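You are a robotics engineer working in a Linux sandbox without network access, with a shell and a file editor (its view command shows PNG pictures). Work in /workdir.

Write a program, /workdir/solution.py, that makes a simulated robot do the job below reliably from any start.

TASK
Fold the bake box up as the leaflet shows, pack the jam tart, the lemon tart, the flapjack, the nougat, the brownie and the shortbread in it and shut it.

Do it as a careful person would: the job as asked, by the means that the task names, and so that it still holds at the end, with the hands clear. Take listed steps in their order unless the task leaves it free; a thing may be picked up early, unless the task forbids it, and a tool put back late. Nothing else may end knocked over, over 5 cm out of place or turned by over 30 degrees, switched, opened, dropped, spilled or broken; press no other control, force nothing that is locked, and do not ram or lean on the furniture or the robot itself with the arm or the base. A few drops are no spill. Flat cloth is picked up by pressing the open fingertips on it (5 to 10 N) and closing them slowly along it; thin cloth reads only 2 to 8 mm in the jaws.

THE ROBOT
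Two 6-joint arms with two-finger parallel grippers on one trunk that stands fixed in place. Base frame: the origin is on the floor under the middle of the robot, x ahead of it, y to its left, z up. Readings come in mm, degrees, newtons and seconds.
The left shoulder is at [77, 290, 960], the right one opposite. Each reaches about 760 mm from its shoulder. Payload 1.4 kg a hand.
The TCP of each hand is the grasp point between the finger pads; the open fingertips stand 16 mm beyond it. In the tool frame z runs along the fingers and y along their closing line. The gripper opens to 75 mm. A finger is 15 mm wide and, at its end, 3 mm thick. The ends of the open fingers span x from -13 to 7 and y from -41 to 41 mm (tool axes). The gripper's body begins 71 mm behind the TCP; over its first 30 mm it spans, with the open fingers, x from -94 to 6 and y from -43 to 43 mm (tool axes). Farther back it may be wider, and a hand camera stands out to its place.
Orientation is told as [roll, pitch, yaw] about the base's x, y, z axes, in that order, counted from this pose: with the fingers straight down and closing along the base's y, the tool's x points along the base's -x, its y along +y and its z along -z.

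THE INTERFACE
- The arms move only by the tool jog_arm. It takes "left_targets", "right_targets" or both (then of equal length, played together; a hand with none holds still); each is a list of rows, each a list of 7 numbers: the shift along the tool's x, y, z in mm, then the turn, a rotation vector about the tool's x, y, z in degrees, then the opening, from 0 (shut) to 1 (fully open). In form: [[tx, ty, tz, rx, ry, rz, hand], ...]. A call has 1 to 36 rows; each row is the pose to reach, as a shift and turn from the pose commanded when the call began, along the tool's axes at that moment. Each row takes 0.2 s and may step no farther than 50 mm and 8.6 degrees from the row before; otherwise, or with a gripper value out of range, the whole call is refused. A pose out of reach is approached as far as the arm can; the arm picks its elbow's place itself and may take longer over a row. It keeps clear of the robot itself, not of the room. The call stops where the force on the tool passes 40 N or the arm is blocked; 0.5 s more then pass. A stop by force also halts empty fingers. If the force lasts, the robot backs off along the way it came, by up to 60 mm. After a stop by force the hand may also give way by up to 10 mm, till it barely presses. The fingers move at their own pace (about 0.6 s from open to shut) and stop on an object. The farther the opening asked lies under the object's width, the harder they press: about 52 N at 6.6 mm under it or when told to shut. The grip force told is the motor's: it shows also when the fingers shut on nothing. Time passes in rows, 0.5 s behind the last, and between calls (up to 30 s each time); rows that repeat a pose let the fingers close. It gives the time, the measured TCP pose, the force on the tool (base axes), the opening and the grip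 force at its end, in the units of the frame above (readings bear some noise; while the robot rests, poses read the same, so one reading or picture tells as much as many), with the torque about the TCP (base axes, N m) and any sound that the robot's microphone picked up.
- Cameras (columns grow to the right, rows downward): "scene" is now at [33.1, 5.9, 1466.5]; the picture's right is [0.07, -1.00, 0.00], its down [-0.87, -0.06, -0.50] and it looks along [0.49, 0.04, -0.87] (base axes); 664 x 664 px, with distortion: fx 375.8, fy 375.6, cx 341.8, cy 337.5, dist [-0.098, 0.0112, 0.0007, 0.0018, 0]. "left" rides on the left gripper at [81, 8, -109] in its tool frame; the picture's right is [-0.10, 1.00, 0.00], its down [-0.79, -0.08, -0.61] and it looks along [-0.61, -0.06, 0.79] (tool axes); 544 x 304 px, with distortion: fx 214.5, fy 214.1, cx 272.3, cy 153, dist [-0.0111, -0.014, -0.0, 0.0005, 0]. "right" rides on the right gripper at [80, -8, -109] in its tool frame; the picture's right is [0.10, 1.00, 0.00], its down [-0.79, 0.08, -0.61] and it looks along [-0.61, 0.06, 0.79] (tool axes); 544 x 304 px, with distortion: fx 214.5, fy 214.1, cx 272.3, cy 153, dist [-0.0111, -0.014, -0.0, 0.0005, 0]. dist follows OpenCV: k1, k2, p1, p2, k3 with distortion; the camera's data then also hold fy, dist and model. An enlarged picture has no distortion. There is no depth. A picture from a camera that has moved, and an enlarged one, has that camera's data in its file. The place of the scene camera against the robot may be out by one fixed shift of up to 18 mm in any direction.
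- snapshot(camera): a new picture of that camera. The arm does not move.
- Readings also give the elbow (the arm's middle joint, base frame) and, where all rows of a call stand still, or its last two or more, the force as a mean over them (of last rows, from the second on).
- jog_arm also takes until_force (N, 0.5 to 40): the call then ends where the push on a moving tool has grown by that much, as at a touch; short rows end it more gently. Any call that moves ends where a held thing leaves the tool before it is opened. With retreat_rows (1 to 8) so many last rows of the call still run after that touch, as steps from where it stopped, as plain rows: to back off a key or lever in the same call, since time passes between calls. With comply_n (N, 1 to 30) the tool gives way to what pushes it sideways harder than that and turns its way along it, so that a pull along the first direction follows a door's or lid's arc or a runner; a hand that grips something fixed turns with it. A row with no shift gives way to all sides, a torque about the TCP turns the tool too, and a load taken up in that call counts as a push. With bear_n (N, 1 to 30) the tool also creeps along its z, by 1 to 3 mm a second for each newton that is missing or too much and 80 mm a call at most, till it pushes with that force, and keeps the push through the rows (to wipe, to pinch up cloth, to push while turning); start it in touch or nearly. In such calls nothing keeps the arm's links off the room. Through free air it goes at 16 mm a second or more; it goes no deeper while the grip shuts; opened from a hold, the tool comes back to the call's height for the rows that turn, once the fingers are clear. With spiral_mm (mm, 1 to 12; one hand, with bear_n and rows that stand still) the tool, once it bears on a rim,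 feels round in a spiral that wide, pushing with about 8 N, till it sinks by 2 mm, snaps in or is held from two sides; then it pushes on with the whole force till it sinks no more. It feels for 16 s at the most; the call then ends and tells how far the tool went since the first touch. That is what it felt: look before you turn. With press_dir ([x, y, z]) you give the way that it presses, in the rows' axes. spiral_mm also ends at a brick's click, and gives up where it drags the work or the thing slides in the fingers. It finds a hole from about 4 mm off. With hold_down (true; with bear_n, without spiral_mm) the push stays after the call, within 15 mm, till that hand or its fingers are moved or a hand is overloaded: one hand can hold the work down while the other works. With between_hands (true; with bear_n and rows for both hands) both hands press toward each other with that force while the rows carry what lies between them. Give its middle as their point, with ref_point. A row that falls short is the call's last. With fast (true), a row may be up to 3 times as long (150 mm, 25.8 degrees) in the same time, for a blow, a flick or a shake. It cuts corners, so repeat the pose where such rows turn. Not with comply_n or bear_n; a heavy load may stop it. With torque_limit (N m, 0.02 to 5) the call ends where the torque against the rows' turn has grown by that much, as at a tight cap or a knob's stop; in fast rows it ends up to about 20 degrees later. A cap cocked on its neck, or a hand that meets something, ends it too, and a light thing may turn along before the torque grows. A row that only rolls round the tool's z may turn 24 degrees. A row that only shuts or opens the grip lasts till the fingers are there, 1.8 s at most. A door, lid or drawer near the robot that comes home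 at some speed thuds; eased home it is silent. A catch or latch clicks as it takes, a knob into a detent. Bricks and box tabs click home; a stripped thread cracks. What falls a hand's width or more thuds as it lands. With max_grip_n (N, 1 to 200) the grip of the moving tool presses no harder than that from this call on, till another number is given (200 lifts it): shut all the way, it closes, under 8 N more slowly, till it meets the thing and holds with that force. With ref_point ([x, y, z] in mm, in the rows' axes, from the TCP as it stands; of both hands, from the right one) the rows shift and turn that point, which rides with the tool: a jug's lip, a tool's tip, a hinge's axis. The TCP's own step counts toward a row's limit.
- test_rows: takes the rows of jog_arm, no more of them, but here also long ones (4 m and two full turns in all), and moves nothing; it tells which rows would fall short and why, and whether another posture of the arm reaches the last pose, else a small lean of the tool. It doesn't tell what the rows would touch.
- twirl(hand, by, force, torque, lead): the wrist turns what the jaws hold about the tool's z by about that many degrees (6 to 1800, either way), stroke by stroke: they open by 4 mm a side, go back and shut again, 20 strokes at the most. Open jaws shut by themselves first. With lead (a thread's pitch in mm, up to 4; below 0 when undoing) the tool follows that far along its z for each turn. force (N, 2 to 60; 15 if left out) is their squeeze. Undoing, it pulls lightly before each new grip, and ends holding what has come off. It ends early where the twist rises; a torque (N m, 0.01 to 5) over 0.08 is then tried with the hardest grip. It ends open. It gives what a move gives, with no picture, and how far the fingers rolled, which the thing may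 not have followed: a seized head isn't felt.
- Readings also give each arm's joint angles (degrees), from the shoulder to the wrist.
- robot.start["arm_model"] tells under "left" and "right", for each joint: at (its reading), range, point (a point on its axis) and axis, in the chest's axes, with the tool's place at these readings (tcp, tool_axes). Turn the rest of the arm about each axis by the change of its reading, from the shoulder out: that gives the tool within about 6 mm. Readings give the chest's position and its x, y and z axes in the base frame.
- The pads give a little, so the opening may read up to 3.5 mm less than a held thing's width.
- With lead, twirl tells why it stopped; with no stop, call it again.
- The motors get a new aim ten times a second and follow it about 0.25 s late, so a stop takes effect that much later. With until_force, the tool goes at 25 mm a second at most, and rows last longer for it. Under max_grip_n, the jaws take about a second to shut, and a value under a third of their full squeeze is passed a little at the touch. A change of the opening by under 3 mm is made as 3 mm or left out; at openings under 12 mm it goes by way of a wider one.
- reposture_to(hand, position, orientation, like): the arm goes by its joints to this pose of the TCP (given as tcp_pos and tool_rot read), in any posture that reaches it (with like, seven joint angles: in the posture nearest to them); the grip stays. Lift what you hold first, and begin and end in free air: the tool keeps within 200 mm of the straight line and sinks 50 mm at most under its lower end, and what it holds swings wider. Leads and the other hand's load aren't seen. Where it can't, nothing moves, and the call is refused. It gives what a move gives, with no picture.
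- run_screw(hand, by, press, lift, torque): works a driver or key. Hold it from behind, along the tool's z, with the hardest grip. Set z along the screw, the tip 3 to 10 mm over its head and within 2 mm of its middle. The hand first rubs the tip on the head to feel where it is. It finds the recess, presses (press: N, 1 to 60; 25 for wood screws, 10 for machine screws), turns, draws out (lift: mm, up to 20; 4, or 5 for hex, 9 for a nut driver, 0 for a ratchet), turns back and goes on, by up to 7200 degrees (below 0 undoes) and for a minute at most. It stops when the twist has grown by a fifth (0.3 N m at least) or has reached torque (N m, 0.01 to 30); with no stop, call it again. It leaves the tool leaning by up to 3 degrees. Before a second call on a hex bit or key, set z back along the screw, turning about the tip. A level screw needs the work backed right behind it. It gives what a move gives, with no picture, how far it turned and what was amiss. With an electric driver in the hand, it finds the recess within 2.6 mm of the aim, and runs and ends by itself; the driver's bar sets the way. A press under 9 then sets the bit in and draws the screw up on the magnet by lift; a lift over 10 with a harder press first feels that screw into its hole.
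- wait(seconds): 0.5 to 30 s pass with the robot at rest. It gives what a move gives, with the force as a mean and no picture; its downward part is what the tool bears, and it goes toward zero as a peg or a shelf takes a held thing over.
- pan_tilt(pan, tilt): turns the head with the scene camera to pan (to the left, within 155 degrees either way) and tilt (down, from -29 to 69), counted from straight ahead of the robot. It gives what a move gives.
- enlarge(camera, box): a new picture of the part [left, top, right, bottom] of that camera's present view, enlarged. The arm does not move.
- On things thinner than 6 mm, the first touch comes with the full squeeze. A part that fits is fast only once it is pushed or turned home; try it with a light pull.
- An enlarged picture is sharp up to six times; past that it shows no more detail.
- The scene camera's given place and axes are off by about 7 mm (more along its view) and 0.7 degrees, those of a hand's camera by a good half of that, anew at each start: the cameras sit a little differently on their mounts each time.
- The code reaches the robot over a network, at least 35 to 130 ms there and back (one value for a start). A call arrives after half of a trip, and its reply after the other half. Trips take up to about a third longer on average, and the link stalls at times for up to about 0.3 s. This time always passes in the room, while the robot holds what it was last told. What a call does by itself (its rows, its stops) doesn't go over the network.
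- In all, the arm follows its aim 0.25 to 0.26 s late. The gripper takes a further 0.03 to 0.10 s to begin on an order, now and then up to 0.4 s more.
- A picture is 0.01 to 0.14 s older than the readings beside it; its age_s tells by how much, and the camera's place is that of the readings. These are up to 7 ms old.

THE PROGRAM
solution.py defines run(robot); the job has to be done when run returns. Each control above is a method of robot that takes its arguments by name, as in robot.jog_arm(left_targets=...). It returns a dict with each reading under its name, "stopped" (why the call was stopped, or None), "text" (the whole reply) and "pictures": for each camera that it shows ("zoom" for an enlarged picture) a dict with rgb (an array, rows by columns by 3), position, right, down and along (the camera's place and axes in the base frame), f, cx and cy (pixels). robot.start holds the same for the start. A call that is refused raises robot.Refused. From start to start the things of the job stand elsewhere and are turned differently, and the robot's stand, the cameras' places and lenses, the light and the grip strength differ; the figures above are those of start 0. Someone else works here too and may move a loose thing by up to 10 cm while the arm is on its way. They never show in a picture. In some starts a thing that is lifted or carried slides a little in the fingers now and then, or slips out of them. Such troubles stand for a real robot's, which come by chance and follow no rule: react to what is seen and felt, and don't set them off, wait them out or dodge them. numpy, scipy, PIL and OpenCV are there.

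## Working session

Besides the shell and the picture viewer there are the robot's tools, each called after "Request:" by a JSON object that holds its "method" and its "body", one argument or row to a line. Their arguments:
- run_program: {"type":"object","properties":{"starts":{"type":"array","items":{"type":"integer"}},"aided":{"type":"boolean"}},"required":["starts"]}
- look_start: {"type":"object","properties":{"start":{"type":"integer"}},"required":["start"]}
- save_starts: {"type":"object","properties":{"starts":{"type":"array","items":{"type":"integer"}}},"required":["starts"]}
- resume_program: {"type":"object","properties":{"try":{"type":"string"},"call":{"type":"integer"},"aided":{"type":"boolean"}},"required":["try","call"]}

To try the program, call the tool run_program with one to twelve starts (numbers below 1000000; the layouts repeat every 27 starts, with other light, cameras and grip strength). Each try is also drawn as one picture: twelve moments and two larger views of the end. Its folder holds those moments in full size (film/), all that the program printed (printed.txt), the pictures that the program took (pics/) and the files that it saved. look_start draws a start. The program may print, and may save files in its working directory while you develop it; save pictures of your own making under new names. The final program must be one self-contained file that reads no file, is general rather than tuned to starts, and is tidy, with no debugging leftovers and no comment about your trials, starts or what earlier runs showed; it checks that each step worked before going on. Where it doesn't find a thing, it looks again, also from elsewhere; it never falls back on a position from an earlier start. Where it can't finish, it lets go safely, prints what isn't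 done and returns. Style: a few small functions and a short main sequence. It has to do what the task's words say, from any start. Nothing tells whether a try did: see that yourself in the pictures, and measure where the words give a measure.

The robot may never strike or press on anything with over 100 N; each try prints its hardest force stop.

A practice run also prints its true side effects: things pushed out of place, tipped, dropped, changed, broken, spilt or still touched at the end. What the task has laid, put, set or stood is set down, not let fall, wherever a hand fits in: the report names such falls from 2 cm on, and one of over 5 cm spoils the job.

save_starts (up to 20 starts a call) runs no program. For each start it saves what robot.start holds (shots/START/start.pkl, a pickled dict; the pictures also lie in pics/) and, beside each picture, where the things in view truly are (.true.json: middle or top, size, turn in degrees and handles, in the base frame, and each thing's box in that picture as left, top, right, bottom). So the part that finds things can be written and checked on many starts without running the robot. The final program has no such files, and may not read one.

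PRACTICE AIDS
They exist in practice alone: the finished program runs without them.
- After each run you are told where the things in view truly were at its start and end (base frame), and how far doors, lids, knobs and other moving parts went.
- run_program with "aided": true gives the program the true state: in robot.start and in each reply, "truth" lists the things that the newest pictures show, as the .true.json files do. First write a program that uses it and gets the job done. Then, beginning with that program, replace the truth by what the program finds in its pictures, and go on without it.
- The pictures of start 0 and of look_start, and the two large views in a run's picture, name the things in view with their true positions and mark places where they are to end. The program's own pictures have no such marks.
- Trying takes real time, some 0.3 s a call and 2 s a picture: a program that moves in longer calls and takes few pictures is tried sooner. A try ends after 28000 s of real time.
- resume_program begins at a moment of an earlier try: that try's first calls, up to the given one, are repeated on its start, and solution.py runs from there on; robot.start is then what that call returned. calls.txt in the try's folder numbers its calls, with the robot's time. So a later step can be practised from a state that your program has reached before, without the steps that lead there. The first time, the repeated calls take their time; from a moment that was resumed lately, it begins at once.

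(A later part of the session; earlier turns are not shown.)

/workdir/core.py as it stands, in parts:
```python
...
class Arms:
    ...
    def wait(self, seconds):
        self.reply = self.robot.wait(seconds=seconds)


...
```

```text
truly, at the end (base frame, mm): bake box middle [378.0, 133.0, 741.0], turned 4.0 degrees; jam tart middle [325.0, 180.0, 751.0], turned -37.0 degrees; bake box inside top [378.0, 135.0, 743.0], turned 4.0 degrees; lemon tart middle [435.0, 169.0, 751.0], turned 157.0 degrees; flapjack middle [327.0, 105.0, 752.0], turned -87.0 degrees; shortbread middle [382.0, 111.0, 751.0], turned -177.0 degrees; bake box left back ear middle [308.0, 202.0, 765.0], turned to 89.4 degrees (shut 90.0, open 0.0); bake box back wall middle [373.0, 211.0, 765.0], turned to 87.5 degrees (shut 90.0, open 0.0); bake box right back ear middle [438.0, 211.0, 765.0], turned to 89.4 degrees (shut 90.0, open 0.0); baking tray middle [516.0, -238.0, 744.0], turned 145.0 degrees; bake box left lid wing middle [292.0, 132.0, 767.0], turned to 93.0 degrees (shut 90.0, open 0.0); bake box lid middle [378.0, 140.0, 785.0], turned to 95.2 degrees (shut 90.0, open 0.0); bake box left side middle [287.0, 127.0, 765.0], turned to 89.7 degrees (shut 90.0, open 0.0)
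truly, parts that move: bake box inner wall turns from 90 (shut) to 0 (open) degrees: 0 at the start, -9.9 to 107.5 on the way, 98.7 at the end; bake box wall top turns from 90 (shut) to 0 (open) degrees: -0 at the start, -0.1 to 98.2 on the way, 80.3 at the end; bake box front wall turns from 90 (shut) to 0 (open) degrees: -0 at the start, -0 to 90.6 on the way, 89.5 at the end; bake box left front ear turns from 90 (shut) to 0 (open) degrees: -0 at the start, -41.6 to 122.8 on the way, 89.6 at the end; bake box right front ear turns from 90 (shut) to 0 (open) degrees: -0 at the start, -76 to 134.9 on the way, 89.6 at the end; bake box left side turns from 90 (shut) to 0 (open) degrees: 0 at the start, 0 to 152.3 on the way, 89.7 at the end; bake box right side turns from 90 (shut) to 0 (open) degrees: 0 at the start, 0 to 162.3 on the way, 89.4 at the end; bake box left back ear turns from 90 (shut) to 0 (open) degrees: 0 at the start, -42.1 to 151.1 on the way, 89.4 at the end

start 312: the program ran to its end; ended at 1990 s after 877 calls; force stops 1, the hardest at 40 N; side effects: none; picture: runs/091_start312/film.png
truly, at the start (base frame, mm): bake box middle [397.0, 143.0, 741.0], turned -72.0 degrees; jam tart middle [355.0, -163.0, 752.0], turned -58.0 degrees; bake box inside top [399.0, 144.0, 743.0], turned -72.0 degrees; lemon tart middle [389.0, -231.0, 752.0], turned -70.0 degrees; flapjack middle [421.0, -129.0, 753.0], turned -59.0 degrees; nougat middle [456.0, -196.0, 754.0], turned -66.0 degrees; brownie middle [488.0, -94.0, 754.0], turned -55.0 degrees; shortbread middle [523.0, -162.0, 752.0], turned -68.0 degrees; bake box front wall middle [302.0, 112.0, 741.0], turned to -0.0 degrees (shut 90.0, open 0.0); bake box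 wall top middle [276.0, 103.0, 741.0], turned to -0.0 degrees (shut 90.0, open 0.0); bake box inner wall middle [251.0, 95.0, 741.0], turned to 0.0 degrees (shut 90.0, open 0.0); bake box right front ear middle [336.0, 2.0, 741.0], turned to -0.0 degrees (shut 90.0, open 0.0); baking tray middle [439.0, -162.0, 744.0], turned -63.0 degrees; bake box left front ear middle [264.0, 220.0, 741.0], turned to -0.0 degrees (shut 90.0, open 0.0); bake box right side middle [433.0, 34.0, 741.0], turned to 0.0 degrees (shut 90.0, open 0.0); bake box left side middle [361.0, 252.0, 741.0], turned to 0.0 degrees (shut 90.0, open 0.0)
truly, at the end (base frame, mm): bake box middle [386.0, 118.0, 741.0], turned 2.0 degrees; jam tart middle [332.0, 141.0, 751.0], turned -17.0 degrees; bake box inside top [386.0, 119.0, 743.0], turned 2.0 degrees; lemon tart middle [439.0, 149.0, 751.0], turned -50.0 degrees; flapjack middle [336.0, 89.0, 752.0], turned 92.0 degrees; nougat middle [385.0, 151.0, 753.0], turned 1.0 degrees; brownie middle [438.0, 92.0, 753.0], turned -88.0 degrees; shortbread middle [388.0, 80.0, 751.0], turned 2.0 degrees; bake box left back ear middle [318.0, 189.0, 765.0], turned to 89.6 degrees (shut 90.0, open 0.0); bake box back wall middle [383.0, 194.0, 765.0], turned to 89.8 degrees (shut 90.0, open 0.0); baking tray middle [439.0, -163.0, 744.0], turned -63.0 degrees; bake box right back ear middle [449.0, 193.0, 765.0], turned to 89.6 degrees (shut 90.0, open 0.0); bake box left lid wing middle [299.0, 118.0, 767.0], turned to 91.6 degrees (shut 90.0, open 0.0)
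truly, parts that move: bake box front wall turns from 90 (shut) to 0 (open) degrees: -0 at the start, -0.1 to 90.5 on the way, 89.5 at the end; bake box wall top turns from 90 (shut) to 0 (open) degrees: -0 at the start, -0.1 to 97.9 on the way, 80.3 at the end; bake box inner wall turns from 90 (shut) to 0 (open) degrees: 0 at the start, -0.9 to 108.9 on the way, 98.7 at the end; bake box right front ear turns from 90 (shut) to 0 (open) degrees: -0 at the start, -65.1 to 156.1 on the way, 89.6 at the end; bake box left front ear turns from 90 (shut) to 0 (open) degrees: -0 at the start, -27.9 to 153.9 on the way, 89.6 at the end; bake box right side turns from 90 (shut) to 0 (open) degrees: 0 at the start, 0 to 159.9 on the way, 89.5 at the end; bake box left side turns from 90 (shut) to 0 (open) degrees: 0 at the start, 0 to 146.7 on the way, 89.4 at the end; bake box left back ear turns from 90 (shut) to 0 (open) degrees: 0 at the start, -27.9 to 144.8 on the way, 89.6 at the end

start 313: the program ran to its end; ended at 1966 s after 861 calls; force stops 0; side effects: none; picture: runs/091_start313/film.png
truly, at the start (base frame, mm): bake box middle [517.0, 256.0, 741.0], turned -24.0 degrees; jam tart middle [507.0, -244.0, 752.0], turned -5.0 degrees; bake box inside top [518.0, 257.0, 743.0], turned -24.0 degrees; lemon tart middle [582.0, -257.0, 752.0], turned -17.0 degrees; flapjack middle [520.0, -170.0, 753.0], turned -6.0 degrees; nougat middle [595.0, -183.0, 754.0], turned -13.0 degrees; brownie middle [533.0, -96.0, 754.0], turned -2.0 degrees; shortbread middle [607.0, -109.0, 752.0], turned -15.0 degrees; bake box inner wall middle [454.0, 115.0, 741.0], turned to 0.0 degrees (shut 90.0, open 0.0); bake box left front ear middle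 [370.0, 209.0, 741.0], turned to -0.0 degrees (shut 90.0, open 0.0); bake box wall top middle [465.0, 140.0, 741.0], turned to -0.0 degrees (shut 90.0, open 0.0); bake box front wall middle [476.0, 164.0, 741.0], turned to -0.0 degrees (shut 90.0, open 0.0); bake box left side middle [412.0, 303.0, 741.0], turned to 0.0 degrees (shut 90.0, open 0.0); bake box right front ear middle [580.0, 115.0, 741.0], turned to -0.0 degrees (shut 90.0, open 0.0); bake box right side middle [622.0, 208.0, 741.0], turned to 0.0 degrees (shut 90.0, open 0.0); bake box left back ear middle [453.0, 394.0, 741.0], turned to 0.0 degrees (shut 90.0, open 0.0)
truly, at the end (base frame, mm): bake box middle [360.0, 109.0, 741.0], turned 2.0 degrees; jam tart middle [311.0, 138.0, 751.0], turned 12.0 degrees; bake box inside top [360.0, 111.0, 743.0], turned 2.0 degrees; lemon tart middle [411.0, 142.0, 751.0], turned 2.0 degrees; flapjack middle [308.0, 83.0, 752.0], turned 91.0 degrees; nougat middle [361.0, 147.0, 753.0], turned 2.0 degrees; brownie middle [414.0, 84.0, 753.0], turned 2.0 degrees; shortbread middle [363.0, 93.0, 751.0], turned 2.0 degrees; bake box left back ear middle [293.0, 180.0, 765.0], turned to 89.4 degrees (shut 90.0, open 0.0); bake box back wall middle [358.0, 187.0, 765.0], turned to 87.5 degrees (shut 90.0, open 0.0); bake box right back ear middle [423.0, 185.0, 765.0], turned to 89.4 degrees (shut 90.0, open 0.0); bake box lid middle [360.0, 116.0, 785.0], turned to 95.2 degrees (shut 90.0, open 0.0)
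truly, parts that move: bake box inner wall turns from 90 (shut) to 0 (open) degrees: 0 at the start, -0.9 to 104.5 on the way, 100.1 at the end; bake box left front ear turns from 90 (shut) to 0 (open) degrees: -0 at the start, -25 to 128.7 on the way, 89.6 at the end; bake box wall top turns from 90 (shut) to 0 (open) degrees: -0 at the start, -0.1 to 97.8 on the way, 78.8 at the end; bake box front wall turns from 90 (shut) to 0 (open) degrees: -0 at the start, -0 to 90.6 on the way, 89.5 at the end; bake box left side turns from 90 (shut) to 0 (open) degrees: 0 at the start, 0 to 145.1 on the way, 88.8 at the end; bake box right front ear turns from 90 (shut) to 0 (open) degrees: -0 at the start, -43.9 to 143.3 on the way, 89.6 at the end; bake box right side turns from 90 (shut) to 0 (open) degrees: 0 at the start, 0 to 153.1 on the way, 89.7 at the end; bake box left back ear turns from 90 (shut) to 0 (open) degrees: 0 at the start, -25 to 149.5 on the way, 89.4 at the end

start 314: the program ran to its end; ended at 1778 s after 789 calls; force stops 0; side effects: none; picture: runs/091_start314/film.png
truly, at the start (base frame, mm): bake box middle [397.0, 229.0, 741.0], turned -106.0 degrees; jam tart middle [292.0, -103.0, 752.0], turned -76.0 degrees; bake box inside top [399.0, 228.0, 743.0], turned -106.0 degrees; lemon tart middle [304.0, -178.0, 752.0], turned -88.0 degrees; flapjack middle [366.0, -92.0, 753.0], turned -77.0 degrees; nougat middle [378.0, -167.0, 754.0], turned -84.0 degrees; brownie middle [441.0, -80.0, 754.0], turned -73.0 degrees; shortbread middle [452.0, -156.0, 752.0], turned -86.0 degrees; baking tray middle [372.0, -129.0, 744.0], turned -81.0 degrees; bake box right front ear middle [267.0, 147.0, 741.0], turned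 to -0.0 degrees (shut 90.0, open 0.0); bake box right side middle [365.0, 118.0, 741.0], turned to 0.0 degrees (shut 90.0, open 0.0); bake box front wall middle [301.0, 257.0, 741.0], turned to -0.0 degrees (shut 90.0, open 0.0); bake box wall top middle [275.0, 264.0, 741.0], turned to -0.0 degrees (shut 90.0, open 0.0); bake box inner wall middle [250.0, 272.0, 741.0], turned to 0.0 degrees (shut 90.0, open 0.0); bake box right back ear middle [461.0, 90.0, 741.0], turned to 0.0 degrees (shut 90.0, open 0.0); bake box back wall middle [493.0, 201.0, 741.0], turned to -0.0 degrees (shut 90.0, open 0.0)
truly, at the end (base frame, mm): bake box middle [374.0, 90.0, 741.0], turned -11.0 degrees; jam tart middle [329.0, 129.0, 751.0], turned -14.0 degrees; bake box inside top [374.0, 92.0, 743.0], turned -11.0 degrees; lemon tart middle [429.0, 109.0, 751.0], turned -39.0 degrees; flapjack middle [317.0, 75.0, 752.0], turned -102.0 degrees; nougat middle [380.0, 120.0, 753.0], turned -12.0 degrees; brownie middle [419.0, 56.0, 753.0], turned -102.0 degrees; shortbread middle [368.0, 56.0, 751.0], turned -12.0 degrees; baking tray middle [372.0, -130.0, 744.0], turned -81.0 degrees; bake box left back ear middle [325.0, 175.0, 765.0], turned to 89.4 degrees (shut 90.0, open 0.0); bake box back wall middle [389.0, 166.0, 765.0], turned to 87.5 degrees (shut 90.0, open 0.0)
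truly, parts that move: bake box right front ear turns from 90 (shut) to 0 (open) degrees: -0 at the start, -36 to 146.2 on the way, 89.6 at the end; bake box right side turns from 90 (shut) to 0 (open) degrees: 0 at the start, 0 to 150.7 on the way, 89.8 at the end; bake box front wall turns from 90 (shut) to 0 (open) degrees: -0 at the start, -0 to 90.6 on the way, 89.5 at the end; bake box wall top turns from 90 (shut) to 0 (open) degrees: -0 at the start, -0.1 to 97.6 on the way, 79.8 at the end; bake box inner wall turns from 90 (shut) to 0 (open) degrees: 0 at the start, 0 to 105.5 on the way, 99.2 at the end; bake box right back ear turns from 90 (shut) to 0 (open) degrees: 0 at the start, -36.6 to 146.3 on the way, 85.9 at the end; bake box back wall turns from 90 (shut) to 0 (open) degrees: -0 at the start, -3 to 90.5 on the way, 87.5 at the end; bake box left front ear turns from 90 (shut) to 0 (open) degrees: -0 at the start, -42.3 to 122.9 on the way, 89.6 at the end

start 315: the program ran to its end; ended at 1690 s after 765 calls; force stops 0; side effects: none; picture: runs/091_start315/film.png
truly, at the start (base frame, mm): bake box middle [405.0, 189.0, 741.0], turned -89.0 degrees; jam tart middle [385.0, -54.0, 752.0], turned -176.0 degrees; bake box inside top [407.0, 189.0, 743.0], turned -89.0 degrees; lemon tart middle [309.0, -53.0, 752.0], turned 172.0 degrees; flapjack middle [384.0, -129.0, 753.0], turned -177.0 degrees; nougat middle [308.0, -128.0, 754.0], turned 176.0 degrees; brownie middle [383.0, -204.0, 754.0], turned -173.0 degrees; shortbread middle [307.0, -203.0, 752.0], turned 174.0 degrees; bake box front wall middle [305.0, 187.0, 741.0], turned to -0.0 degrees (shut 90.0, open 0.0); baking tray middle [346.0, -129.0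, 744.0], turned 179.0 degrees; bake box wall top middle [278.0, 186.0, 741.0], turned to -0.0 degrees (shut 90.0, open 0.0); bake box right side middle [407.0, 73.0, 741.0], turned to 0.0 degrees (shut 90.0, open 0.0); bake box inner wall middle [251.0, 186.0, 741.0], turned to 0.0 degrees (shut 90.0, open 0.0); bake box right front ear middle [304.0, 72.0, 741.0], turned to -0.0 degrees (shut 90.0, open 0.0); bake box left side middle [403.0, 304.0, 741.0], turned to 0.0 degrees (shut 90.0, open 0.0); bake box left front ear middle [300.0, 302.0, 741.0], turned to -0.0 degrees (shut 90.0, open 0.0)
truly, at the end (base frame, mm): bake box middle [366.0, 105.0, 741.0], turned -10.0 degrees; bake box inside top [367.0, 107.0, 743.0], turned -10.0 degrees; nougat middle [375.0, 136.0, 753.0], turned -100.0 degrees; brownie middle [414.0, 69.0, 753.0], turned 169.0 degrees; shortbread middle [364.0, 82.0, 751.0], turned 170.0 degrees; bake box left back ear middle [316.0, 189.0, 765.0], turned to 89.5 degrees (shut 90.0, open 0.0); bake box back wall middle [381.0, 181.0, 765.0], turned to 87.5 degrees (shut 90.0, open 0.0); baking tray middle [346.0, -128.0, 744.0], turned 179.0 degrees; bake box left lid wing middle [282.0, 126.0, 767.0], turned to 90.3 degrees (shut 90.0, open 0.0); bake box left side middle [277.0, 122.0, 765.0], turned to 90.9 degrees (shut 90.0, open 0.0)
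truly, parts that move: bake box front wall turns from 90 (shut) to 0 (open) degrees: -0 at the start, -0 to 90.6 on the way, 89.5 at the end; bake box wall top turns from 90 (shut) to 0 (open) degrees: -0 at the start, -0 to 97.3 on the way, 79.6 at the end; bake box right side turns from 90 (shut) to 0 (open) degrees: 0 at the start, 0 to 156.5 on the way, 89.9 at the end; bake box inner wall turns from 90 (shut) to 0 (open) degrees: 0 at the start, -6.1 to 109.5 on the way, 99.4 at the end; bake box right front ear turns from 90 (shut) to 0 (open) degrees: -0 at the start, -55.1 to 134.6 on the way, 89.6 at the end; bake box left side turns from 90 (shut) to 0 (open) degrees: 0 at the start, 0 to 161.1 on the way, 90.9 at the end; bake box left front ear turns from 90 (shut) to 0 (open) degrees: -0 at the start, -70.1 to 134.7 on the way, 89.6 at the end; bake box right back ear turns from 90 (shut) to 0 (open) degrees: 0 at the start, -55.4 to 160.9 on the way, 89.4 at the end

start 316: the program ran to its end; ended at 2038 s after 921 calls; force stops 1, the hardest at 40 N; side effects: bake nougat broken; picture: runs/091_start316/film.png
truly, at the start (base frame, mm): bake box middle [422.0, 251.0, 741.0], turned -122.0 degrees; jam tart middle [398.0, -165.0, 752.0], turned 29.0 degrees; bake box inside top [424.0, 250.0, 743.0], turned -122.0 degrees; lemon tart middle [468.0, -134.0, 752.0], turned 17.0 degrees; flapjack middle [368.0, -96.0, 753.0], turned 28.0 degrees; nougat middle [437.0, -66.0, 754.0], turned 21.0 degrees; brownie middle [337.0, -28.0, 754.0], turned 32.0 degrees; shortbread middle [407.0, 3.0, 752.0], turned 19.0 degrees; bake box right front ear middle [275.0, 208.0, 741.0], turned to -0.0 degrees (shut 90.0, open 0.0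); bake box right side middle [362.0, 153.0, 741.0], turned to 0.0 degrees (shut 90.0, open 0.0); baking tray middle [402.0, -81.0, 744.0], turned 24.0 degrees; bake box front wall middle [337.0, 304.0, 741.0], turned to -0.0 degrees (shut 90.0, open 0.0); bake box right back ear middle [446.0, 101.0, 741.0], turned to 0.0 degrees (shut 90.0, open 0.0); bake box wall top middle [315.0, 318.0, 741.0], turned to -0.0 degrees (shut 90.0, open 0.0); bake box inner wall middle [292.0, 332.0, 741.0], turned to 0.0 degrees (shut 90.0, open 0.0); bake box back wall middle [508.0, 198.0, 741.0], turned to -0.0 degrees (shut 90.0, open 0.0)
truly, at the end (base frame, mm): bake box middle [400.0, 156.0, 741.0], turned 10.0 degrees; bake box inside top [400.0, 158.0, 743.0], turned 10.0 degrees; lemon tart middle [449.0, 198.0, 751.0], turned -138.0 degrees; brownie middle [455.0, 142.0, 753.0], turned 102.0 degrees; shortbread middle [407.0, 135.0, 751.0], turned 100.0 degrees; bake box back wall middle [387.0, 232.0, 765.0], turned to 88.7 degrees (shut 90.0, open 0.0); bake box right back ear middle [452.0, 240.0, 765.0], turned to 89.5 degrees (shut 90.0, open 0.0); bake box lid middle [399.0, 162.0, 785.0], turned to 94.0 degrees (shut 90.0, open 0.0); bake box left lid wing middle [315.0, 145.0, 767.0], turned to 92.1 degrees (shut 90.0, open 0.0); bake box left side middle [310.0, 141.0, 765.0], turned to 89.6 degrees (shut 90.0, open 0.0)
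truly, parts that move: bake box right front ear turns from 90 (shut) to 0 (open) degrees: -0 at the start, -21.6 to 135.9 on the way, 89.6 at the end; bake box right side turns from 90 (shut) to 0 (open) degrees: 0 at the start, 0 to 143.9 on the way, 89.3 at the end; bake box front wall turns from 90 (shut) to 0 (open) degrees: -0 at the start, -0 to 90.5 on the way, 89.5 at the end; bake box right back ear turns from 90 (shut) to 0 (open) degrees: 0 at the start, -21.6 to 153.4 on the way, 89.5 at the end; bake box wall top turns from 90 (shut) to 0 (open) degrees: -0 at the start, -0 to 95.9 on the way, 81.3 at the end; bake box inner wall turns from 90 (shut) to 0 (open) degrees: 0 at the start, -3.9 to 107.8 on the way, 97.7 at the end; bake box back wall turns from 90 (shut) to 0 (open) degrees: -0 at the start, -5.9 to 90.5 on the way, 88.7 at the end; bake box left front ear turns from 90 (shut) to 0 (open) degrees: -0 at the start, -32.4 to 144.9 on the way, 89.6 at the end

start 317: the program ran to its end; ended at 1950 s after 848 calls; force stops 0; side effects: bake brownie broken; picture: runs/091_start317/film.png
truly, at the start (base frame, mm): bake box middle [447.0, 318.0, 741.0], turned -27.0 degrees; jam tart middle [360.0, -126.0, 752.0], turned 7.0 degrees; bake box inside top [448.0, 320.0, 743.0], turned -27.0 degrees; lemon tart middle [436.0, -124.0, 752.0], turned -5.0 degrees; flapjack middle [358.0, -51.0, 753.0], turned 6.0 degrees; nougat middle [434.0, -49.0, 754.0], turned -1.0 degrees; brownie middle [355.0, 24.0, 754.0], turned 10.0 degrees; shortbread middle [431.0, 26.0, 752.0], turned -3.0 degrees; bake box front wall middle [401.0, 229.0, 741.0], turned to -0.0 degrees (shut 90.0, open 0.0); bake box wall top middle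 [389.0, 205.0, 741.0], turned to -0.0 degrees (shut 90.0, open 0.0); bake box inner wall middle [377.0, 182.0, 741.0], turned to 0.0 degrees (shut 90.0, open 0.0); bake box left front ear middle [298.0, 280.0, 741.0], turned to -0.0 degrees (shut 90.0, open 0.0); bake box left side middle [345.0, 371.0, 741.0], turned to 0.0 degrees (shut 90.0, open 0.0); bake box right front ear middle [502.0, 175.0, 741.0], turned to -0.0 degrees (shut 90.0, open 0.0); bake box right side middle [549.0, 266.0, 741.0], turned to 0.0 degrees (shut 90.0, open 0.0); bake box back wall middle [493.0, 408.0, 741.0], turned to -0.0 degrees (shut 90.0, open 0.0)
truly, at the end (base frame, mm): bake box middle [381.0, 171.0, 741.0], turned 4.0 degrees; bake box inside top [381.0, 173.0, 743.0], turned 4.0 degrees; flapjack middle [329.0, 145.0, 752.0], turned 4.0 degrees; brownie middle [442.0, 152.0, 753.0], turned 94.0 degrees; shortbread middle [384.0, 150.0, 751.0], turned 6.0 degrees; bake box back wall middle [375.0, 248.0, 765.0], turned to 88.7 degrees (shut 90.0, open 0.0); bake box left lid wing middle [295.0, 168.0, 767.0], turned to 92.8 degrees (shut 90.0, open 0.0); bake box lid middle [381.0, 177.0, 785.0], turned to 94.0 degrees (shut 90.0, open 0.0); bake box left side middle [290.0, 164.0, 765.0], turned to 89.5 degrees (shut 90.0, open 0.0); bake box right lid wing middle [467.0, 182.0, 767.0], turned to 92.7 degrees (shut 90.0, open 0.0)
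truly, parts that move: bake box front wall turns from 90 (shut) to 0 (open) degrees: -0 at the start, -0.1 to 90.5 on the way, 89.5 at the end; bake box wall top turns from 90 (shut) to 0 (open) degrees: -0 at the start, -0 to 97.5 on the way, 80.4 at the end; bake box inner wall turns from 90 (shut) to 0 (open) degrees: 0 at the start, -0.5 to 107.7 on the way, 98.6 at the end; bake box left front ear turns from 90 (shut) to 0 (open) degrees: -0 at the start, -29.3 to 155.6 on the way, 89.6 at the end; bake box left side turns from 90 (shut) to 0 (open) degrees: 0 at the start, 0 to 147.2 on the way, 89.5 at the end; bake box right front ear turns from 90 (shut) to 0 (open) degrees: -0 at the start, -69.9 to 130.2 on the way, 89.6 at the end; bake box right side turns from 90 (shut) to 0 (open) degrees: 0 at the start, 0 to 161.1 on the way, 89.7 at the end; bake box back wall turns from 90 (shut) to 0 (open) degrees: -0 at the start, -0.9 to 90.6 on the way, 88.7 at the end

start 318: the program ran to its end; ended at 1769 s after 821 calls; force stops 0; side effects: bake brownie broken; picture: runs/091_start318/film.png
truly, at the start (base frame, mm): bake box middle [297.0, 150.0, 741.0], turned -28.0 degrees; jam tart middle [323.0, -101.0, 752.0], turned 177.0 degrees; bake box inside top [298.0, 152.0, 743.0], turned -28.0 degrees; lemon tart middle [248.0, -91.0, 752.0], turned 165.0 degrees; flapjack middle [313.0, -176.0, 753.0], turned 176.0 degrees; nougat middle [238.0, -166.0, 754.0], turned 169.0 degrees; brownie middle [303.0, -250.0, 754.0], turned -180.0 degrees; shortbread middle [228.0, -240.0, 752.0], turned 167.0 degrees; bake box right side middle [398.0, 96.0, 741.0], turned to 0.0 degrees (shut 90.0, open 0.0); bake box front wall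 middle [249.0, 62.0, 741.0], turned to -0.0 degrees (shut 90.0, open 0.0); bake box right front ear middle [350.0, 6.0, 741.0], turned to -0.0 degrees (shut 90.0, open 0.0); bake box wall top middle [237.0, 38.0, 741.0], turned to -0.0 degrees (shut 90.0, open 0.0); bake box inner wall middle [224.0, 15.0, 741.0], turned to 0.0 degrees (shut 90.0, open 0.0); baking tray middle [275.0, -171.0, 744.0], turned 172.0 degrees; bake box back wall middle [344.0, 239.0, 741.0], turned to -0.0 degrees (shut 90.0, open 0.0); bake box right back ear middle [445.0, 184.0, 741.0], turned to 0.0 degrees (shut 90.0, open 0.0)
truly, at the end (base frame, mm): bake box middle [322.0, 71.0, 741.0], turned -12.0 degrees; bake box inside top [322.0, 72.0, 743.0], turned -12.0 degrees; lemon tart middle [370.0, 112.0, 751.0], turned -128.0 degrees; flapjack middle [267.0, 69.0, 752.0], turned 165.0 degrees; nougat middle [329.0, 103.0, 753.0], turned 80.0 degrees; brownie middle [375.0, 34.0, 753.0], turned 78.0 degrees; shortbread middle [318.0, 48.0, 751.0], turned 167.0 degrees; baking tray middle [275.0, -170.0, 744.0], turned 172.0 degrees; bake box left back ear middle [274.0, 156.0, 765.0], turned to 89.4 degrees (shut 90.0, open 0.0); bake box back wall middle [338.0, 147.0, 765.0], turned to 87.8 degrees (shut 90.0, open 0.0)
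truly, parts that move: bake box right side turns from 90 (shut) to 0 (open) degrees: 0 at the start, 0 to 157 on the way, 90.1 at the end; bake box front wall turns from 90 (shut) to 0 (open) degrees: -0 at the start, -0 to 90.5 on the way, 89.5 at the end; bake box right front ear turns from 90 (shut) to 0 (open) degrees: -0 at the start, -57 to 135.3 on the way, 89.6 at the end; bake box wall top turns from 90 (shut) to 0 (open) degrees: -0 at the start, -0 to 98.1 on the way, 79.8 at the end; bake box inner wall turns from 90 (shut) to 0 (open) degrees: 0 at the start, -1.5 to 108.7 on the way, 99.2 at the end; bake box back wall turns from 90 (shut) to 0 (open) degrees: -0 at the start, -0.8 to 90.5 on the way, 87.8 at the end; bake box right back ear turns from 90 (shut) to 0 (open) degrees: 0 at the start, -57.4 to 155.3 on the way, 89.8 at the end; bake box left lid wing turns from 90 (shut) to 0 (open) degrees: 0 at the start, 0 to 150.9 on the way, 88.1 at the end

start 319: the program ran to its end; ended at 1812 s after 810 calls; force stops 0; side effects: none; picture: runs/091_start319/film.png
truly, at the start (base frame, mm): bake box middle [335.0, 366.0, 741.0], turned -68.0 degrees; jam tart middle [380.0, -17.0, 752.0], turned -80.0 degrees; bake box inside top [337.0, 366.0, 743.0], turned -68.0 degrees; lemon tart middle [386.0, -93.0, 752.0], turned -92.0 degrees; flapjack middle [455.0, -11.0, 753.0], turned -81.0 degrees; nougat middle [461.0, -87.0, 754.0], turned -88.0 degrees; brownie middle [530.0, -5.0, 754.0], turned -77.0 degrees; shortbread middle [536.0, -81.0, 752.0], turned -90.0 degrees; bake box right front ear middle [282.0, 221.0, 741.0], turned to -0.0 degrees (shut 90.0, open 0.0); bake box right side middle [377.0, 258.0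, 741.0], turned to 0.0 degrees (shut 90.0, open 0.0); bake box right back ear middle [470.0, 295.0, 741.0], turned to 0.0 degrees (shut 90.0, open 0.0); bake box front wall middle [242.0, 329.0, 741.0], turned to -0.0 degrees (shut 90.0, open 0.0); bake box wall top middle [217.0, 319.0, 741.0], turned to -0.0 degrees (shut 90.0, open 0.0); bake box inner wall middle [192.0, 309.0, 741.0], turned to -0.0 degrees (shut 90.0, open 0.0); bake box back wall middle [428.0, 402.0, 741.0], turned to -0.0 degrees (shut 90.0, open 0.0); bake box right lid wing middle [558.0, 341.0, 741.0], turned to 0.0 degrees (shut 90.0, open 0.0)
truly, at the end (base frame, mm): bake box middle [326.0, 147.0, 741.0], turned 1.0 degrees; bake box inside top [326.0, 149.0, 743.0], turned 1.0 degrees; lemon tart middle [378.0, 175.0, 751.0], turned -77.0 degrees; flapjack middle [274.0, 116.0, 752.0], turned -180.0 degrees; nougat middle [328.0, 185.0, 753.0], turned 1.0 degrees; brownie middle [381.0, 124.0, 753.0], turned -88.0 degrees; shortbread middle [328.0, 129.0, 751.0], turned 1.0 degrees; bake box left back ear middle [259.0, 219.0, 765.0], turned to 89.5 degrees (shut 90.0, open 0.0); bake box back wall middle [324.0, 224.0, 765.0], turned to 89.1 degrees (shut 90.0, open 0.0); bake box right back ear middle [389.0, 222.0, 765.0], turned to 89.5 degrees (shut 90.0, open 0.0); bake box lid middle [326.0, 153.0, 785.0], turned to 93.5 degrees (shut 90.0, open 0.0); bake box left lid wing middle [240.0, 149.0, 767.0], turned to 93.9 degrees (shut 90.0, open 0.0); bake box left side middle [234.0, 145.0, 765.0], turned to 89.5 degrees (shut 90.0, open 0.0)
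truly, parts that move: bake box right front ear turns from 90 (shut) to 0 (open) degrees: -0 at the start, -28.9 to 159.7 on the way, 89.6 at the end; bake box right side turns from 90 (shut) to 0 (open) degrees: 0 at the start, 0 to 148.7 on the way, 90 at the end; bake box right back ear turns from 90 (shut) to 0 (open) degrees: 0 at the start, -29.4 to 145 on the way, 89.5 at the end; bake box front wall turns from 90 (shut) to 0 (open) degrees: -0 at the start, -0.1 to 90.5 on the way, 89.5 at the end; bake box wall top turns from 90 (shut) to 0 (open) degrees: -0 at the start, -0 to 97.5 on the way, 79.6 at the end; bake box inner wall turns from 90 (shut) to 0 (open) degrees: -0 at the start, -0 to 106.4 on the way, 99.4 at the end; bake box back wall turns from 90 (shut) to 0 (open) degrees: -0 at the start, -0.6 to 90.5 on the way, 89.1 at the end; bake box right lid wing turns from 90 (shut) to 0 (open) degrees: 0 at the start, 0 to 155.7 on the way, 91.3 at the end
```

```bash
cd /workdir; ls runs/091_start317; head -c 1200 runs/091_start317/calls.txt; echo; grep -n 'max_grip' runs/091_start317/calls.txt | tail -30 | cut -c1-260
```

```text
calls.txt
film
film.png
pics
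printed.txt
solution.py
1 3.8 s jog_arm
2 4.6 s reposture_to
3 7.6 s jog_arm
4 8.4 s reposture_to
5 9.6 s pan_tilt
6 10.7 s wait
7 10.7 s snapshot
8 15.6 s jog_arm
9 16.7 s wait
10 16.8 s snapshot
11 20.0 s jog_arm
12 21.1 s wait
13 21.2 s snapshot
14 24.3 s jog_arm
15 25.4 s wait
16 25.4 s snapshot
17 28.9 s jog_arm
18 30.0 s wait
19 30.1 s snapshot
20 36.3 s jog_arm
21 42.8 s jog_arm
22 43.8 s wait
23 43.9 s snapshot
24 46.6 s jog_arm
25 47.7 s wait
26 47.7 s snapshot
27 50.8 s jog_arm
28 51.9 s wait
29 52.0 s snapshot
30 55.2 s jog_arm
31 56.3 s wait
32 56.4 s snapshot
33 61.8 s jog_arm
34 72.2 s jog_arm
35 72.9 s jog_arm
36 74.0 s wait
37 74.1 s snapshot
38 75.2 s wait
39 75.3 s enlarge
40 82.2 s wait
41 82.3 s snapshot
42 83.3 s wait
43 83.4 s enlarge
44 90.0 s wait
45 90.2 s snapshot
46 91.3 s wait
47 91.3 s enlarge
48 96.6 s enlarge
49 103.4 s jog_arm
50 103.5 s enlarge
51 107.5 s jog_arm
52 109.1 s jog_arm
53 114.9 s jog_arm
54 117.5 s jog_arm
55 124.3 s jog_arm
56 125.4 s wait
57 125.5 s enlarge
58 125.6 s enlarge
59 125.8 s enlarge
60 132.4 s jog_arm
61 132.6 s enlarge
62 136.6 s jog_arm
63 138.2 s jog_arm
64 143.6 s jog_arm
65 146.6 s jog_arm
66 153.4 s jog_arm
67 154.5 s wait
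68 154.6 s enlarg
```

```bash
cd /workdir; cat > my/seq.py <<'E'
import sys,glob
for d in sys.argv[1:]:
    L=[l.split() for l in open(d+'/calls.txt')]
    snaps=[i for i,l in enumerate(L) if l[3]=='snapshot' and i>100]
    print(d)
    for i in snaps:
        s=[];n=0
        for j in range(i+1,min(i+45,len(L))):
            s.append('%s%.1f'%({'jog_arm':'','enlarge':'E','wait':'W','reposture_to':'R','snapshot':'S'}[L[j][3]],float(L[j][1])-float(L[j-1][1])))
            n+=L[j][3]=='enlarge'
            if n==2: break
        print('  ',L[i][0],' '.join(s))
E
python3 my/seq.py runs/091_start31[5-9] runs/091_start30[89]; ls runs/091_start317/pics | grep png | tail -45 | tr '\n' ' '
```

```text
runs/091_start315
   590 1.2 0.8 1.1 1.0 0.7 1.0 0.9 0.8 0.8 0.9 2.1 R1.3 3.8 E0.0 1.0 1.0 0.9 2.4 2.5 3.8 R0.8 E0.0
   616 1.2 0.8 1.1 1.0 0.8 0.9 0.8 1.2 0.8 1.0 0.7 4.2 E0.0 1.0 1.0 0.9 2.0 2.6 4.1 E0.1
   640 1.3 1.0 1.2 1.0 0.8 0.9 1.2 4.2 E0.0 1.0 1.0 0.9 2.4 2.6 5.5 E0.1
   660 1.4 1.0 1.1 1.0 0.7 1.0 0.9 5.0 E0.1 1.0 0.9 1.0 2.2 2.5 3.8 E0.0
   690 1.4 0.8 1.1 1.1 0.7 1.0 1.1 R0.8 4.4 E0.0 1.0 1.0 0.9 2.0 2.5 R0.8 5.0 E0.0
   712 1.4 0.8 1.1 1.0 0.7 1.0 1.0 4.1 E0.1 1.0 0.9 1.0 2.2 2.5 5.2 E0.0
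runs/091_start316
   679 1.5 0.8 1.2 1.0 0.8 1.0 1.0 6.6 E0.1 1.1 1.0 1.0 2.4 2.6 5.9 E0.1
   729 1.3 0.8 1.2 1.0 0.8 1.0 1.3 8.0 E0.1 1.0 1.0 1.1 2.2 2.5 5.5 E0.1
   749 1.6 1.1 1.2 1.0 0.8 1.0 1.0 4.9 E0.0 1.1 1.0 1.0 2.4 2.8 4.2 E0.2
   769 1.4 1.0 1.3 1.0 0.8 1.0 1.6 R0.8 4.3 E0.1 1.0 1.0 1.0 2.2 2.6 4.1 R0.8 E0.1
   797 1.4 1.0 1.2 1.0 1.0 1.0 0.8 0.8 4.2 E0.1 1.1 1.0 1.0 2.2 2.7 4.0 E0.1
   818 1.4 1.0 1.2 1.0 0.8 1.1 0.8 3.2 E0.1 1.0 1.0 1.0 2.2 2.6 4.5 E0.1
   838 1.4 0.8 1.2 1.0 0.8 1.0 1.0 3.9 E0.1 1.0 1.0 1.0 2.4 2.6 4.6 E0.1
runs/091_start317
   666 1.3 0.8 1.3 1.2 0.8 1.0 0.8 0.9 1.4 1.2 7.2 R0.8 R0.8 W1.0 E0.1 E0.1
   687 1.2 1.8 1.7 1.8 1.3 0.9 1.0 4.8 E0.0 1.0 1.0 1.0 2.0 2.6 4.4 E0.1
   707 1.3 1.0 1.1 1.2 0.8 1.0 0.8 4.0 E0.1 1.0 1.0 1.0 2.1 2.6 4.2 E0.1
   727 1.4 1.0 1.2 1.0 0.8 1.0 0.8 3.7 E0.1 1.0 1.0 1.0 2.4 2.6 4.2 E0.1
   747 1.3 1.0 1.2 1.0 0.8 1.0 1.0 R0.8 0.8 6.6 E0.1 1.0 1.0 1.0 2.4 2.6 4.4 R0.8 E0.1
   770 1.4 0.9 1.2 1.0 1.0 1.0 1.0 R0.8 6.2 E0.0 1.1 0.9 1.0 2.2 2.6 4.4 R0.8 E0.1
   792 1.4 0.9 1.2 1.0 0.8 1.0 2.0 R0.8 0.7 3.4 E0.1 1.0 1.0 1.0 2.0 2.6 4.0 R0.8 E0.1
runs/091_start318
   555 1.2 1.0 1.2 1.1 0.8 0.9 1.0 4.0 E0.0 1.0 1.0 1.0 2.3 2.6 3.9 E0.1
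   575 1.2 1.2 1.1 1.2 0.8 0.9 0.8 4.9 E0.1 1.0 1.0 0.9 2.4 2.5 4.0 E0.0
   595 1.4 1.2 1.2 1.0 0.7 1.0 0.9 4.4 E0.0 1.1 1.0 0.9 2.0 2.6 5.5 E0.1
   695 1.4 1.0 1.1 0.8 0.8 0.9 1.0 4.6 E0.0 0.8 1.2 0.7 2.4 2.6 5.3 E0.1
   715 1.4 0.8 1.3 0.8 0.7 1.0 1.0 R0.8 1.3 1.2 1.3 R0.8 4.5 R0.8 W1.0 E0.1 E0.1
   737 1.4 0.7 1.2 0.8 0.7 1.0 1.1 0.8 5.0 E0.0 1.0 1.0 0.9 2.2 2.5 5.2 E0.0
   768 1.4 0.9 1.2 0.7 0.8 0.9 0.8 4.4 E0.0 1.0 1.1 0.9 2.4 2.5 4.8 E0.0
runs/091_start319
   607 1.3 1.0 1.2 1.0 0.8 1.0 1.1 4.2 E0.1 1.1 1.0 1.0 2.2 2.6 4.4 E0.2
   627 1.4 1.0 1.2 1.2 0.8 1.0 2.3 R0.7 1.0 4.0 E0.1 1.0 1.0 1.0 2.2 2.6 4.3 R0.7 E0.1
   650 1.5 1.0 1.2 1.0 0.8 1.0 0.8 5.2 E0.1 1.1 1.1 1.0 2.2 2.6 4.2 E0.1
   670 1.8 0.8 1.2 1.1 0.8 1.0 1.3 1.3 0.8 1.0 1.0 1.4 0.8 1.0 1.0 1.2 1.2 5.0 W1.1 E0.1 E0.2
   696 1.4 0.8 1.3 1.0 0.8 1.0 1.2 5.8 E0.1 1.1 1.0 1.0 2.2 2.6 5.8 E0.1
   726 1.5 1.1 1.2 0.8 0.8 1.0 1.5 3.4 E0.1 1.1 1.2 1.0 2.0 2.6 5.7 E0.0
   746 1.5 1.2 4.4 W1.1 E0.1 E0.1
   757 1.4 0.9 1.2 1.0 0.9 1.0 1.0 6.6 E0.1 1.0 1.0 1.2 2.4 2.6 5.5 E0.1
runs/091_start308
   635 1.5 1.0 1.2 1.0 0.8 1.0 0.8 5.1 5.0 E0.0 1.1 0.9 1.0 2.4 2.6 6.4 E0.0
   656 1.3 0.8 1.1 1.0 0.8 1.2 1.1 0.8 0.8 0.9 0.8 3.6 E0.1 1.1 1.0 1.0 2.3 2.6 5.4 E0.1
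   690 1.2 1.0 1.2 0.9 0.8 1.0 0.9 6.7 6.5 E0.1 1.0 1.0 1.0 2.1 2.6 6.4 E0.1
   711 1.4 0.8 1.2 1.0 0.7 1.0 1.0 4.5 4.4 E0.1 1.0 1.0 0.9 2.2 2.6 5.4 E0.0
   732 1.5 1.2 3.6 W1.0 E0.1 E0.1
   743 1.7 1.0 1.2 0.9 0.9 1.0 1.1 R0.8 0.8 5.0 E0.0 1.0 1.0 1.0 2.2 2.6 R0.7 5.4 E0.1
   766 1.4 0.8 1.1 1.0 0.8 5.5 1.0 7.4 E0.1 1.0 1.0 1.0 2.1 2.6 5.2 E0.1
runs/091_start309
   661 1.3 1.0 1.3 1.0 0.8 1.0 1.3 1.1 R0.8 7.0 E0.1 0.9 1.2 0.8 2.4 2.6 R0.8 6.5 E0.0
   684 1.3 0.8 1.2 1.0 0.9 1.0 1.0 3.4 E0.1 1.2 1.0 1.0 2.2 2.6 5.3 E0.1
   714 1.6 1.2 3.4 W1.1 E0.1 E0.2
   725 1.5 0.8 1.2 1.0 0.8 1.0 0.8 5.8 E0.1 1.1 1.0 1.0 2.2 2.6 6.4 E0.1
   745 1.5 0.8 1.2 1.0 1.0 1.0 1.0 0.8 3.1 R0.8 3.0 E0.1 0.9 1.2 1.1 2.0 2.6 R0.8 5.7 E0.0
   769 1.4 0.8 1.2 1.0 0.8 1.0 1.0 6.1 E0.1 1.1 1.0 1.0 2.2 2.6 5.3 E0.0
   789 1.4 0.8 1.2 1.0 0.8 1.0 1.0 4.7 E0.1 1.0 1.0 1.0 2.2 2.6 5.2 E0.1
688_zoom.png 689_zoom.png 690_zoom.png 693_zoom.png 699_zoom.png 700_zoom.png 701_zoom.png 703_zoom.png 706_zoom.png 721_zoom.png 722_zoom.png 723_zoom.png 724_zoom.png 728_left.png 743_zoom.png 744_zoom.png 745_zoom.png 746_zoom.png 749_left.png 758_zoom.png 765_zoom.png 766_zoom.png 769_left.png 778_zoom.png 786_zoom.png 787_zoom.png 790_left.png 799_zoom.png 806_zoom.png 807_zoom.png 810_left.png 821_zoom.png 829_zoom.png 830_zoom.png 833_left.png 844_zoom.png 852_zoom.png 853_zoom.png 856_left.png 867_zoom.png 875_zoom.png 877_zoom.png 911_zoom.png 912_zoom.png 913_zoom.png 
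```

```bash
cd /workdir; cat > solution.py <<'E'
def run(robot):
    r=robot.start
    print({k:r.get(k) for k in ('time_s','stopped','left_finger_gap','left_finger_force','right_finger_gap','right_finger_force','left_tcp_pos','right_tcp_pos')})
    r=robot.wait(seconds=.5)
    print({k:r.get(k) for k in ('left_finger_gap','left_finger_force','right_finger_gap','right_finger_force')})
    for h in ('left','right'):
        if r[h+'_finger_gap']<60: robot.snapshot(camera=h)
E
cp solution.py my/peek.py; grep -n -A12 '^FOOD' core.py | cut -c1-170
```

```text
694:FOOD = {'jam tart': Pastry(42, 41, 17, (159, 4, 20), (-52, 29)), 'lemon tart': Pastry(42, 41, 17, (231, 189, 13), (52, 29)),
695-        'flapjack': Pastry(42, 36, 18, (182, 125, 34), (-52, -27)), 'nougat': Pastry(40, 30, 20, (226, 136, 148), (0, 30)),
696-        'brownie': Pastry(38, 38, 20, (94, 52, 19), (52, -27)), 'shortbread': Pastry(44, 28, 17, (219, 186, 120), (1, -26))}
697-TRAY, WOOD = TABLE + 4, np.array([201, 162, 106])
698-
699-
700-def balanced(view):
701-    """The view with its colours as logarithms, in the light in which the table's wood has its usual colour."""
702-    view, colours = copy.copy(view), view.colours(level_grid((450, 0, TABLE), 350, 10)[14:-14])
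703-    warm = np.vstack([colours[colours[..., 0] > 1.25 * colours[..., 2] + 9], WOOD])
704-    light = np.percentile(warm[warm[:, 0] > 0.6 * np.percentile(warm[:, 0], 93)], 58, axis=0) / WOOD
705-    view.rgb = np.log(view.rgb / light + 40).astype('f4')
706-    return view
```

Request:
{"method": "resume_program", "body": {
  "try": "091_start317",
  "call": 779
}}

```text
start 317: the program ran to its end; ended at 1815 s after 2 calls; force stops 0; side effects: bake brownie broken; bake brownie is still touched; picture: runs/092_start317/film.png
truly, at the start (base frame, mm): bake box middle [447.0, 318.0, 741.0], turned -27.0 degrees; jam tart middle [360.0, -126.0, 752.0], turned 7.0 degrees; bake box inside top [448.0, 320.0, 743.0], turned -27.0 degrees; lemon tart middle [436.0, -124.0, 752.0], turned -5.0 degrees; flapjack middle [358.0, -51.0, 753.0], turned 6.0 degrees; nougat middle [434.0, -49.0, 754.0], turned -1.0 degrees; brownie middle [355.0, 24.0, 754.0], turned 10.0 degrees; shortbread middle [431.0, 26.0, 752.0], turned -3.0 degrees; bake box front wall middle [401.0, 229.0, 741.0], turned to -0.0 degrees (shut 90.0, open 0.0); bake box wall top middle [389.0, 205.0, 741.0], turned to -0.0 degrees (shut 90.0, open 0.0); bake box inner wall middle [377.0, 182.0, 741.0], turned to 0.0 degrees (shut 90.0, open 0.0); bake box left front ear middle [298.0, 280.0, 741.0], turned to -0.0 degrees (shut 90.0, open 0.0); bake box left side middle [345.0, 371.0, 741.0], turned to 0.0 degrees (shut 90.0, open 0.0); bake box right front ear middle [502.0, 175.0, 741.0], turned to -0.0 degrees (shut 90.0, open 0.0); bake box right side middle [549.0, 266.0, 741.0], turned to 0.0 degrees (shut 90.0, open 0.0); bake box back wall middle [493.0, 408.0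, 741.0], turned to -0.0 degrees (shut 90.0, open 0.0)
truly, at the end (base frame, mm): bake box middle [378.0, 173.0, 741.0], turned 2.0 degrees; jam tart middle [322.0, 206.0, 751.0], turned -35.0 degrees; bake box inside top [378.0, 175.0, 743.0], turned 2.0 degrees; lemon tart middle [427.0, 208.0, 751.0], turned 27.0 degrees; flapjack middle [325.0, 149.0, 752.0], turned 1.0 degrees; nougat middle [378.0, 209.0, 753.0], turned 92.0 degrees; brownie middle [439.0, 151.0, 814.0], turned 92.0 degrees; shortbread middle [431.0, 26.0, 752.0], turned -3.0 degrees; bake box wall top middle [380.0, 100.0, 789.0], turned to 80.4 degrees (shut 90.0, open 0.0); bake box right side middle [469.0, 176.0, 765.0], turned to 89.7 degrees (shut 90.0, open 0.0); bake box inner wall middle [380.0, 103.0, 767.0], turned to 98.7 degrees (shut 90.0, open 0.0); bake box front wall middle [381.0, 96.0, 765.0], turned to 89.5 degrees (shut 90.0, open 0.0); bake box right back ear middle [440.0, 251.0, 765.0], turned to 85.7 degrees (shut 90.0, open 0.0); bake box back wall middle [374.0, 272.0, 750.0], turned to 22.1 degrees (shut 90.0, open 0.0); bake box left side middle [286.0, 170.0, 765.0], turned to 88.7 degrees (shut 90.0, open 0.0); bake box left back ear middle [310.0, 246.0, 766.0], turned to 86.4 degrees (shut 90.0, open 0.0)
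truly, parts that move: bake box front wall turns from 90 (shut) to 0 (open) degrees: -0 at the start, -0.1 to 90.5 on the way, 89.5 at the end; bake box wall top turns from 90 (shut) to 0 (open) degrees: -0 at the start, -0 to 97.5 on the way, 80.4 at the end; bake box inner wall turns from 90 (shut) to 0 (open) degrees: 0 at the start, -0.5 to 107.7 on the way, 98.7 at the end; bake box left front ear turns from 90 (shut) to 0 (open) degrees: -0 at the start, -29.3 to 155.6 on the way, 89.6 at the end; bake box left side turns from 90 (shut) to 0 (open) degrees: 0 at the start, 0 to 147.2 on the way, 88.7 at the end; bake box right front ear turns from 90 (shut) to 0 (open) degrees: -0 at the start, -69.9 to 130.2 on the way, 89.6 at the end; bake box right side turns from 90 (shut) to 0 (open) degrees: 0 at the start, 0 to 161.1 on the way, 89.7 at the end; bake box back wall turns from 90 (shut) to 0 (open) degrees: -0 at the start, -0.9 to 22.2 on the way, 22.1 at the end
{'time_s': 1814.0, 'stopped': None, 'left_finger_gap': 34.5, 'left_finger_force': 1.8, 'right_finger_gap': 72.9, 'right_finger_force': 0.0, 'left_tcp_pos': [428.8, 149.9, 833.3], 'right_tcp_pos': [293.0, -360.5, 1087.2]}
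{'left_finger_gap': 34.5, 'left_finger_force': 1.8, 'right_finger_gap': 72.9, 'right_finger_force': 0.0}
```

Request:
{"method": "resume_program", "body": {
  "try": "091_start316",
  "call": 806
}}

```text
start 316: the program ran to its end; ended at 1798 s after 2 calls; force stops 1, the hardest at 40 N; side effects: bake nougat broken; bake nougat is still touched; picture: runs/093_start316/film.png
truly, at the start (base frame, mm): bake box middle [422.0, 251.0, 741.0], turned -122.0 degrees; jam tart middle [398.0, -165.0, 752.0], turned 29.0 degrees; bake box inside top [424.0, 250.0, 743.0], turned -122.0 degrees; lemon tart middle [468.0, -134.0, 752.0], turned 17.0 degrees; flapjack middle [368.0, -96.0, 753.0], turned 28.0 degrees; nougat middle [437.0, -66.0, 754.0], turned 21.0 degrees; brownie middle [337.0, -28.0, 754.0], turned 32.0 degrees; shortbread middle [407.0, 3.0, 752.0], turned 19.0 degrees; bake box right front ear middle [275.0, 208.0, 741.0], turned to -0.0 degrees (shut 90.0, open 0.0); bake box right side middle [362.0, 153.0, 741.0], turned to 0.0 degrees (shut 90.0, open 0.0); baking tray middle [402.0, -81.0, 744.0], turned 24.0 degrees; bake box front wall middle [337.0, 304.0, 741.0], turned to -0.0 degrees (shut 90.0, open 0.0); bake box right back ear middle [446.0, 101.0, 741.0], turned to 0.0 degrees (shut 90.0, open 0.0); bake box wall top middle [315.0, 318.0, 741.0], turned to -0.0 degrees (shut 90.0, open 0.0); bake box inner wall middle [292.0, 332.0, 741.0], turned to 0.0 degrees (shut 90.0, open 0.0); bake box back wall middle [508.0, 198.0, 741.0], turned to -0.0 degrees (shut 90.0, open 0.0)
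truly, at the end (base frame, mm): bake box middle [317.0, 152.0, 741.0], turned -69.0 degrees; jam tart middle [324.0, 209.0, 751.0], turned 65.0 degrees; bake box inside top [319.0, 153.0, 743.0], turned -69.0 degrees; lemon tart middle [367.0, 112.0, 751.0], turned 143.0 degrees; flapjack middle [276.0, 194.0, 752.0], turned 20.0 degrees; nougat middle [346.0, 165.0, 820.0], turned 21.0 degrees; brownie middle [334.0, -23.0, 754.0], turned 37.0 degrees; shortbread middle [406.0, 3.0, 752.0], turned 19.0 degrees; bake box left back ear middle [364.0, 240.0, 765.0], turned to 86.7 degrees (shut 90.0, open 0.0); bake box back wall middle [409.0, 187.0, 751.0], turned to 22.6 degrees (shut 90.0, open 0.0); bake box right back ear middle [409.0, 117.0, 765.0], turned to 89.7 degrees (shut 90.0, open 0.0); bake box left side middle [285.0, 238.0, 765.0], turned to 89.0 degrees (shut 90.0, open 0.0); bake box wall top middle [249.0, 126.0, 789.0], turned to 81.0 degrees (shut 90.0, open 0.0); bake box inner wall middle [252.0, 127.0, 766.0], turned to 98.0 degrees (shut 90.0, open 0.0); bake box right side middle [350.0, 66.0, 765.0], turned to 89.6 degrees (shut 90.0, open 0.0); bake box front wall middle [245.0, 125.0, 765.0], turned to 89.5 degrees (shut 90.0, open 0.0)
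truly, parts that move: bake box right front ear turns from 90 (shut) to 0 (open) degrees: -0 at the start, -21.6 to 135.9 on the way, 89.6 at the end; bake box right side turns from 90 (shut) to 0 (open) degrees: 0 at the start, 0 to 143.9 on the way, 89.6 at the end; bake box front wall turns from 90 (shut) to 0 (open) degrees: -0 at the start, -0 to 90.5 on the way, 89.5 at the end; bake box right back ear turns from 90 (shut) to 0 (open) degrees: 0 at the start, -21.6 to 153.4 on the way, 89.7 at the end; bake box wall top turns from 90 (shut) to 0 (open) degrees: -0 at the start, -0 to 95.9 on the way, 81 at the end; bake box inner wall turns from 90 (shut) to 0 (open) degrees: 0 at the start, -3.9 to 107.8 on the way, 98 at the end; bake box back wall turns from 90 (shut) to 0 (open) degrees: -0 at the start, -5.9 to 24.1 on the way, 22.6 at the end; bake box left front ear turns from 90 (shut) to 0 (open) degrees: -0 at the start, -32.4 to 144.9 on the way, 89.6 at the end
{'time_s': 1797.1, 'stopped': None, 'left_finger_gap': 35.1, 'left_finger_force': 1.0, 'right_finger_gap': 74.6, 'right_finger_force': 0.1, 'left_tcp_pos': [343.6, 170.0, 833.8], 'right_tcp_pos': [304.1, -352.4, 1091.6]}
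{'left_finger_gap': 35.1, 'left_finger_force': 1.4, 'right_finger_gap': 74.6, 'right_finger_force': 0.0}
```

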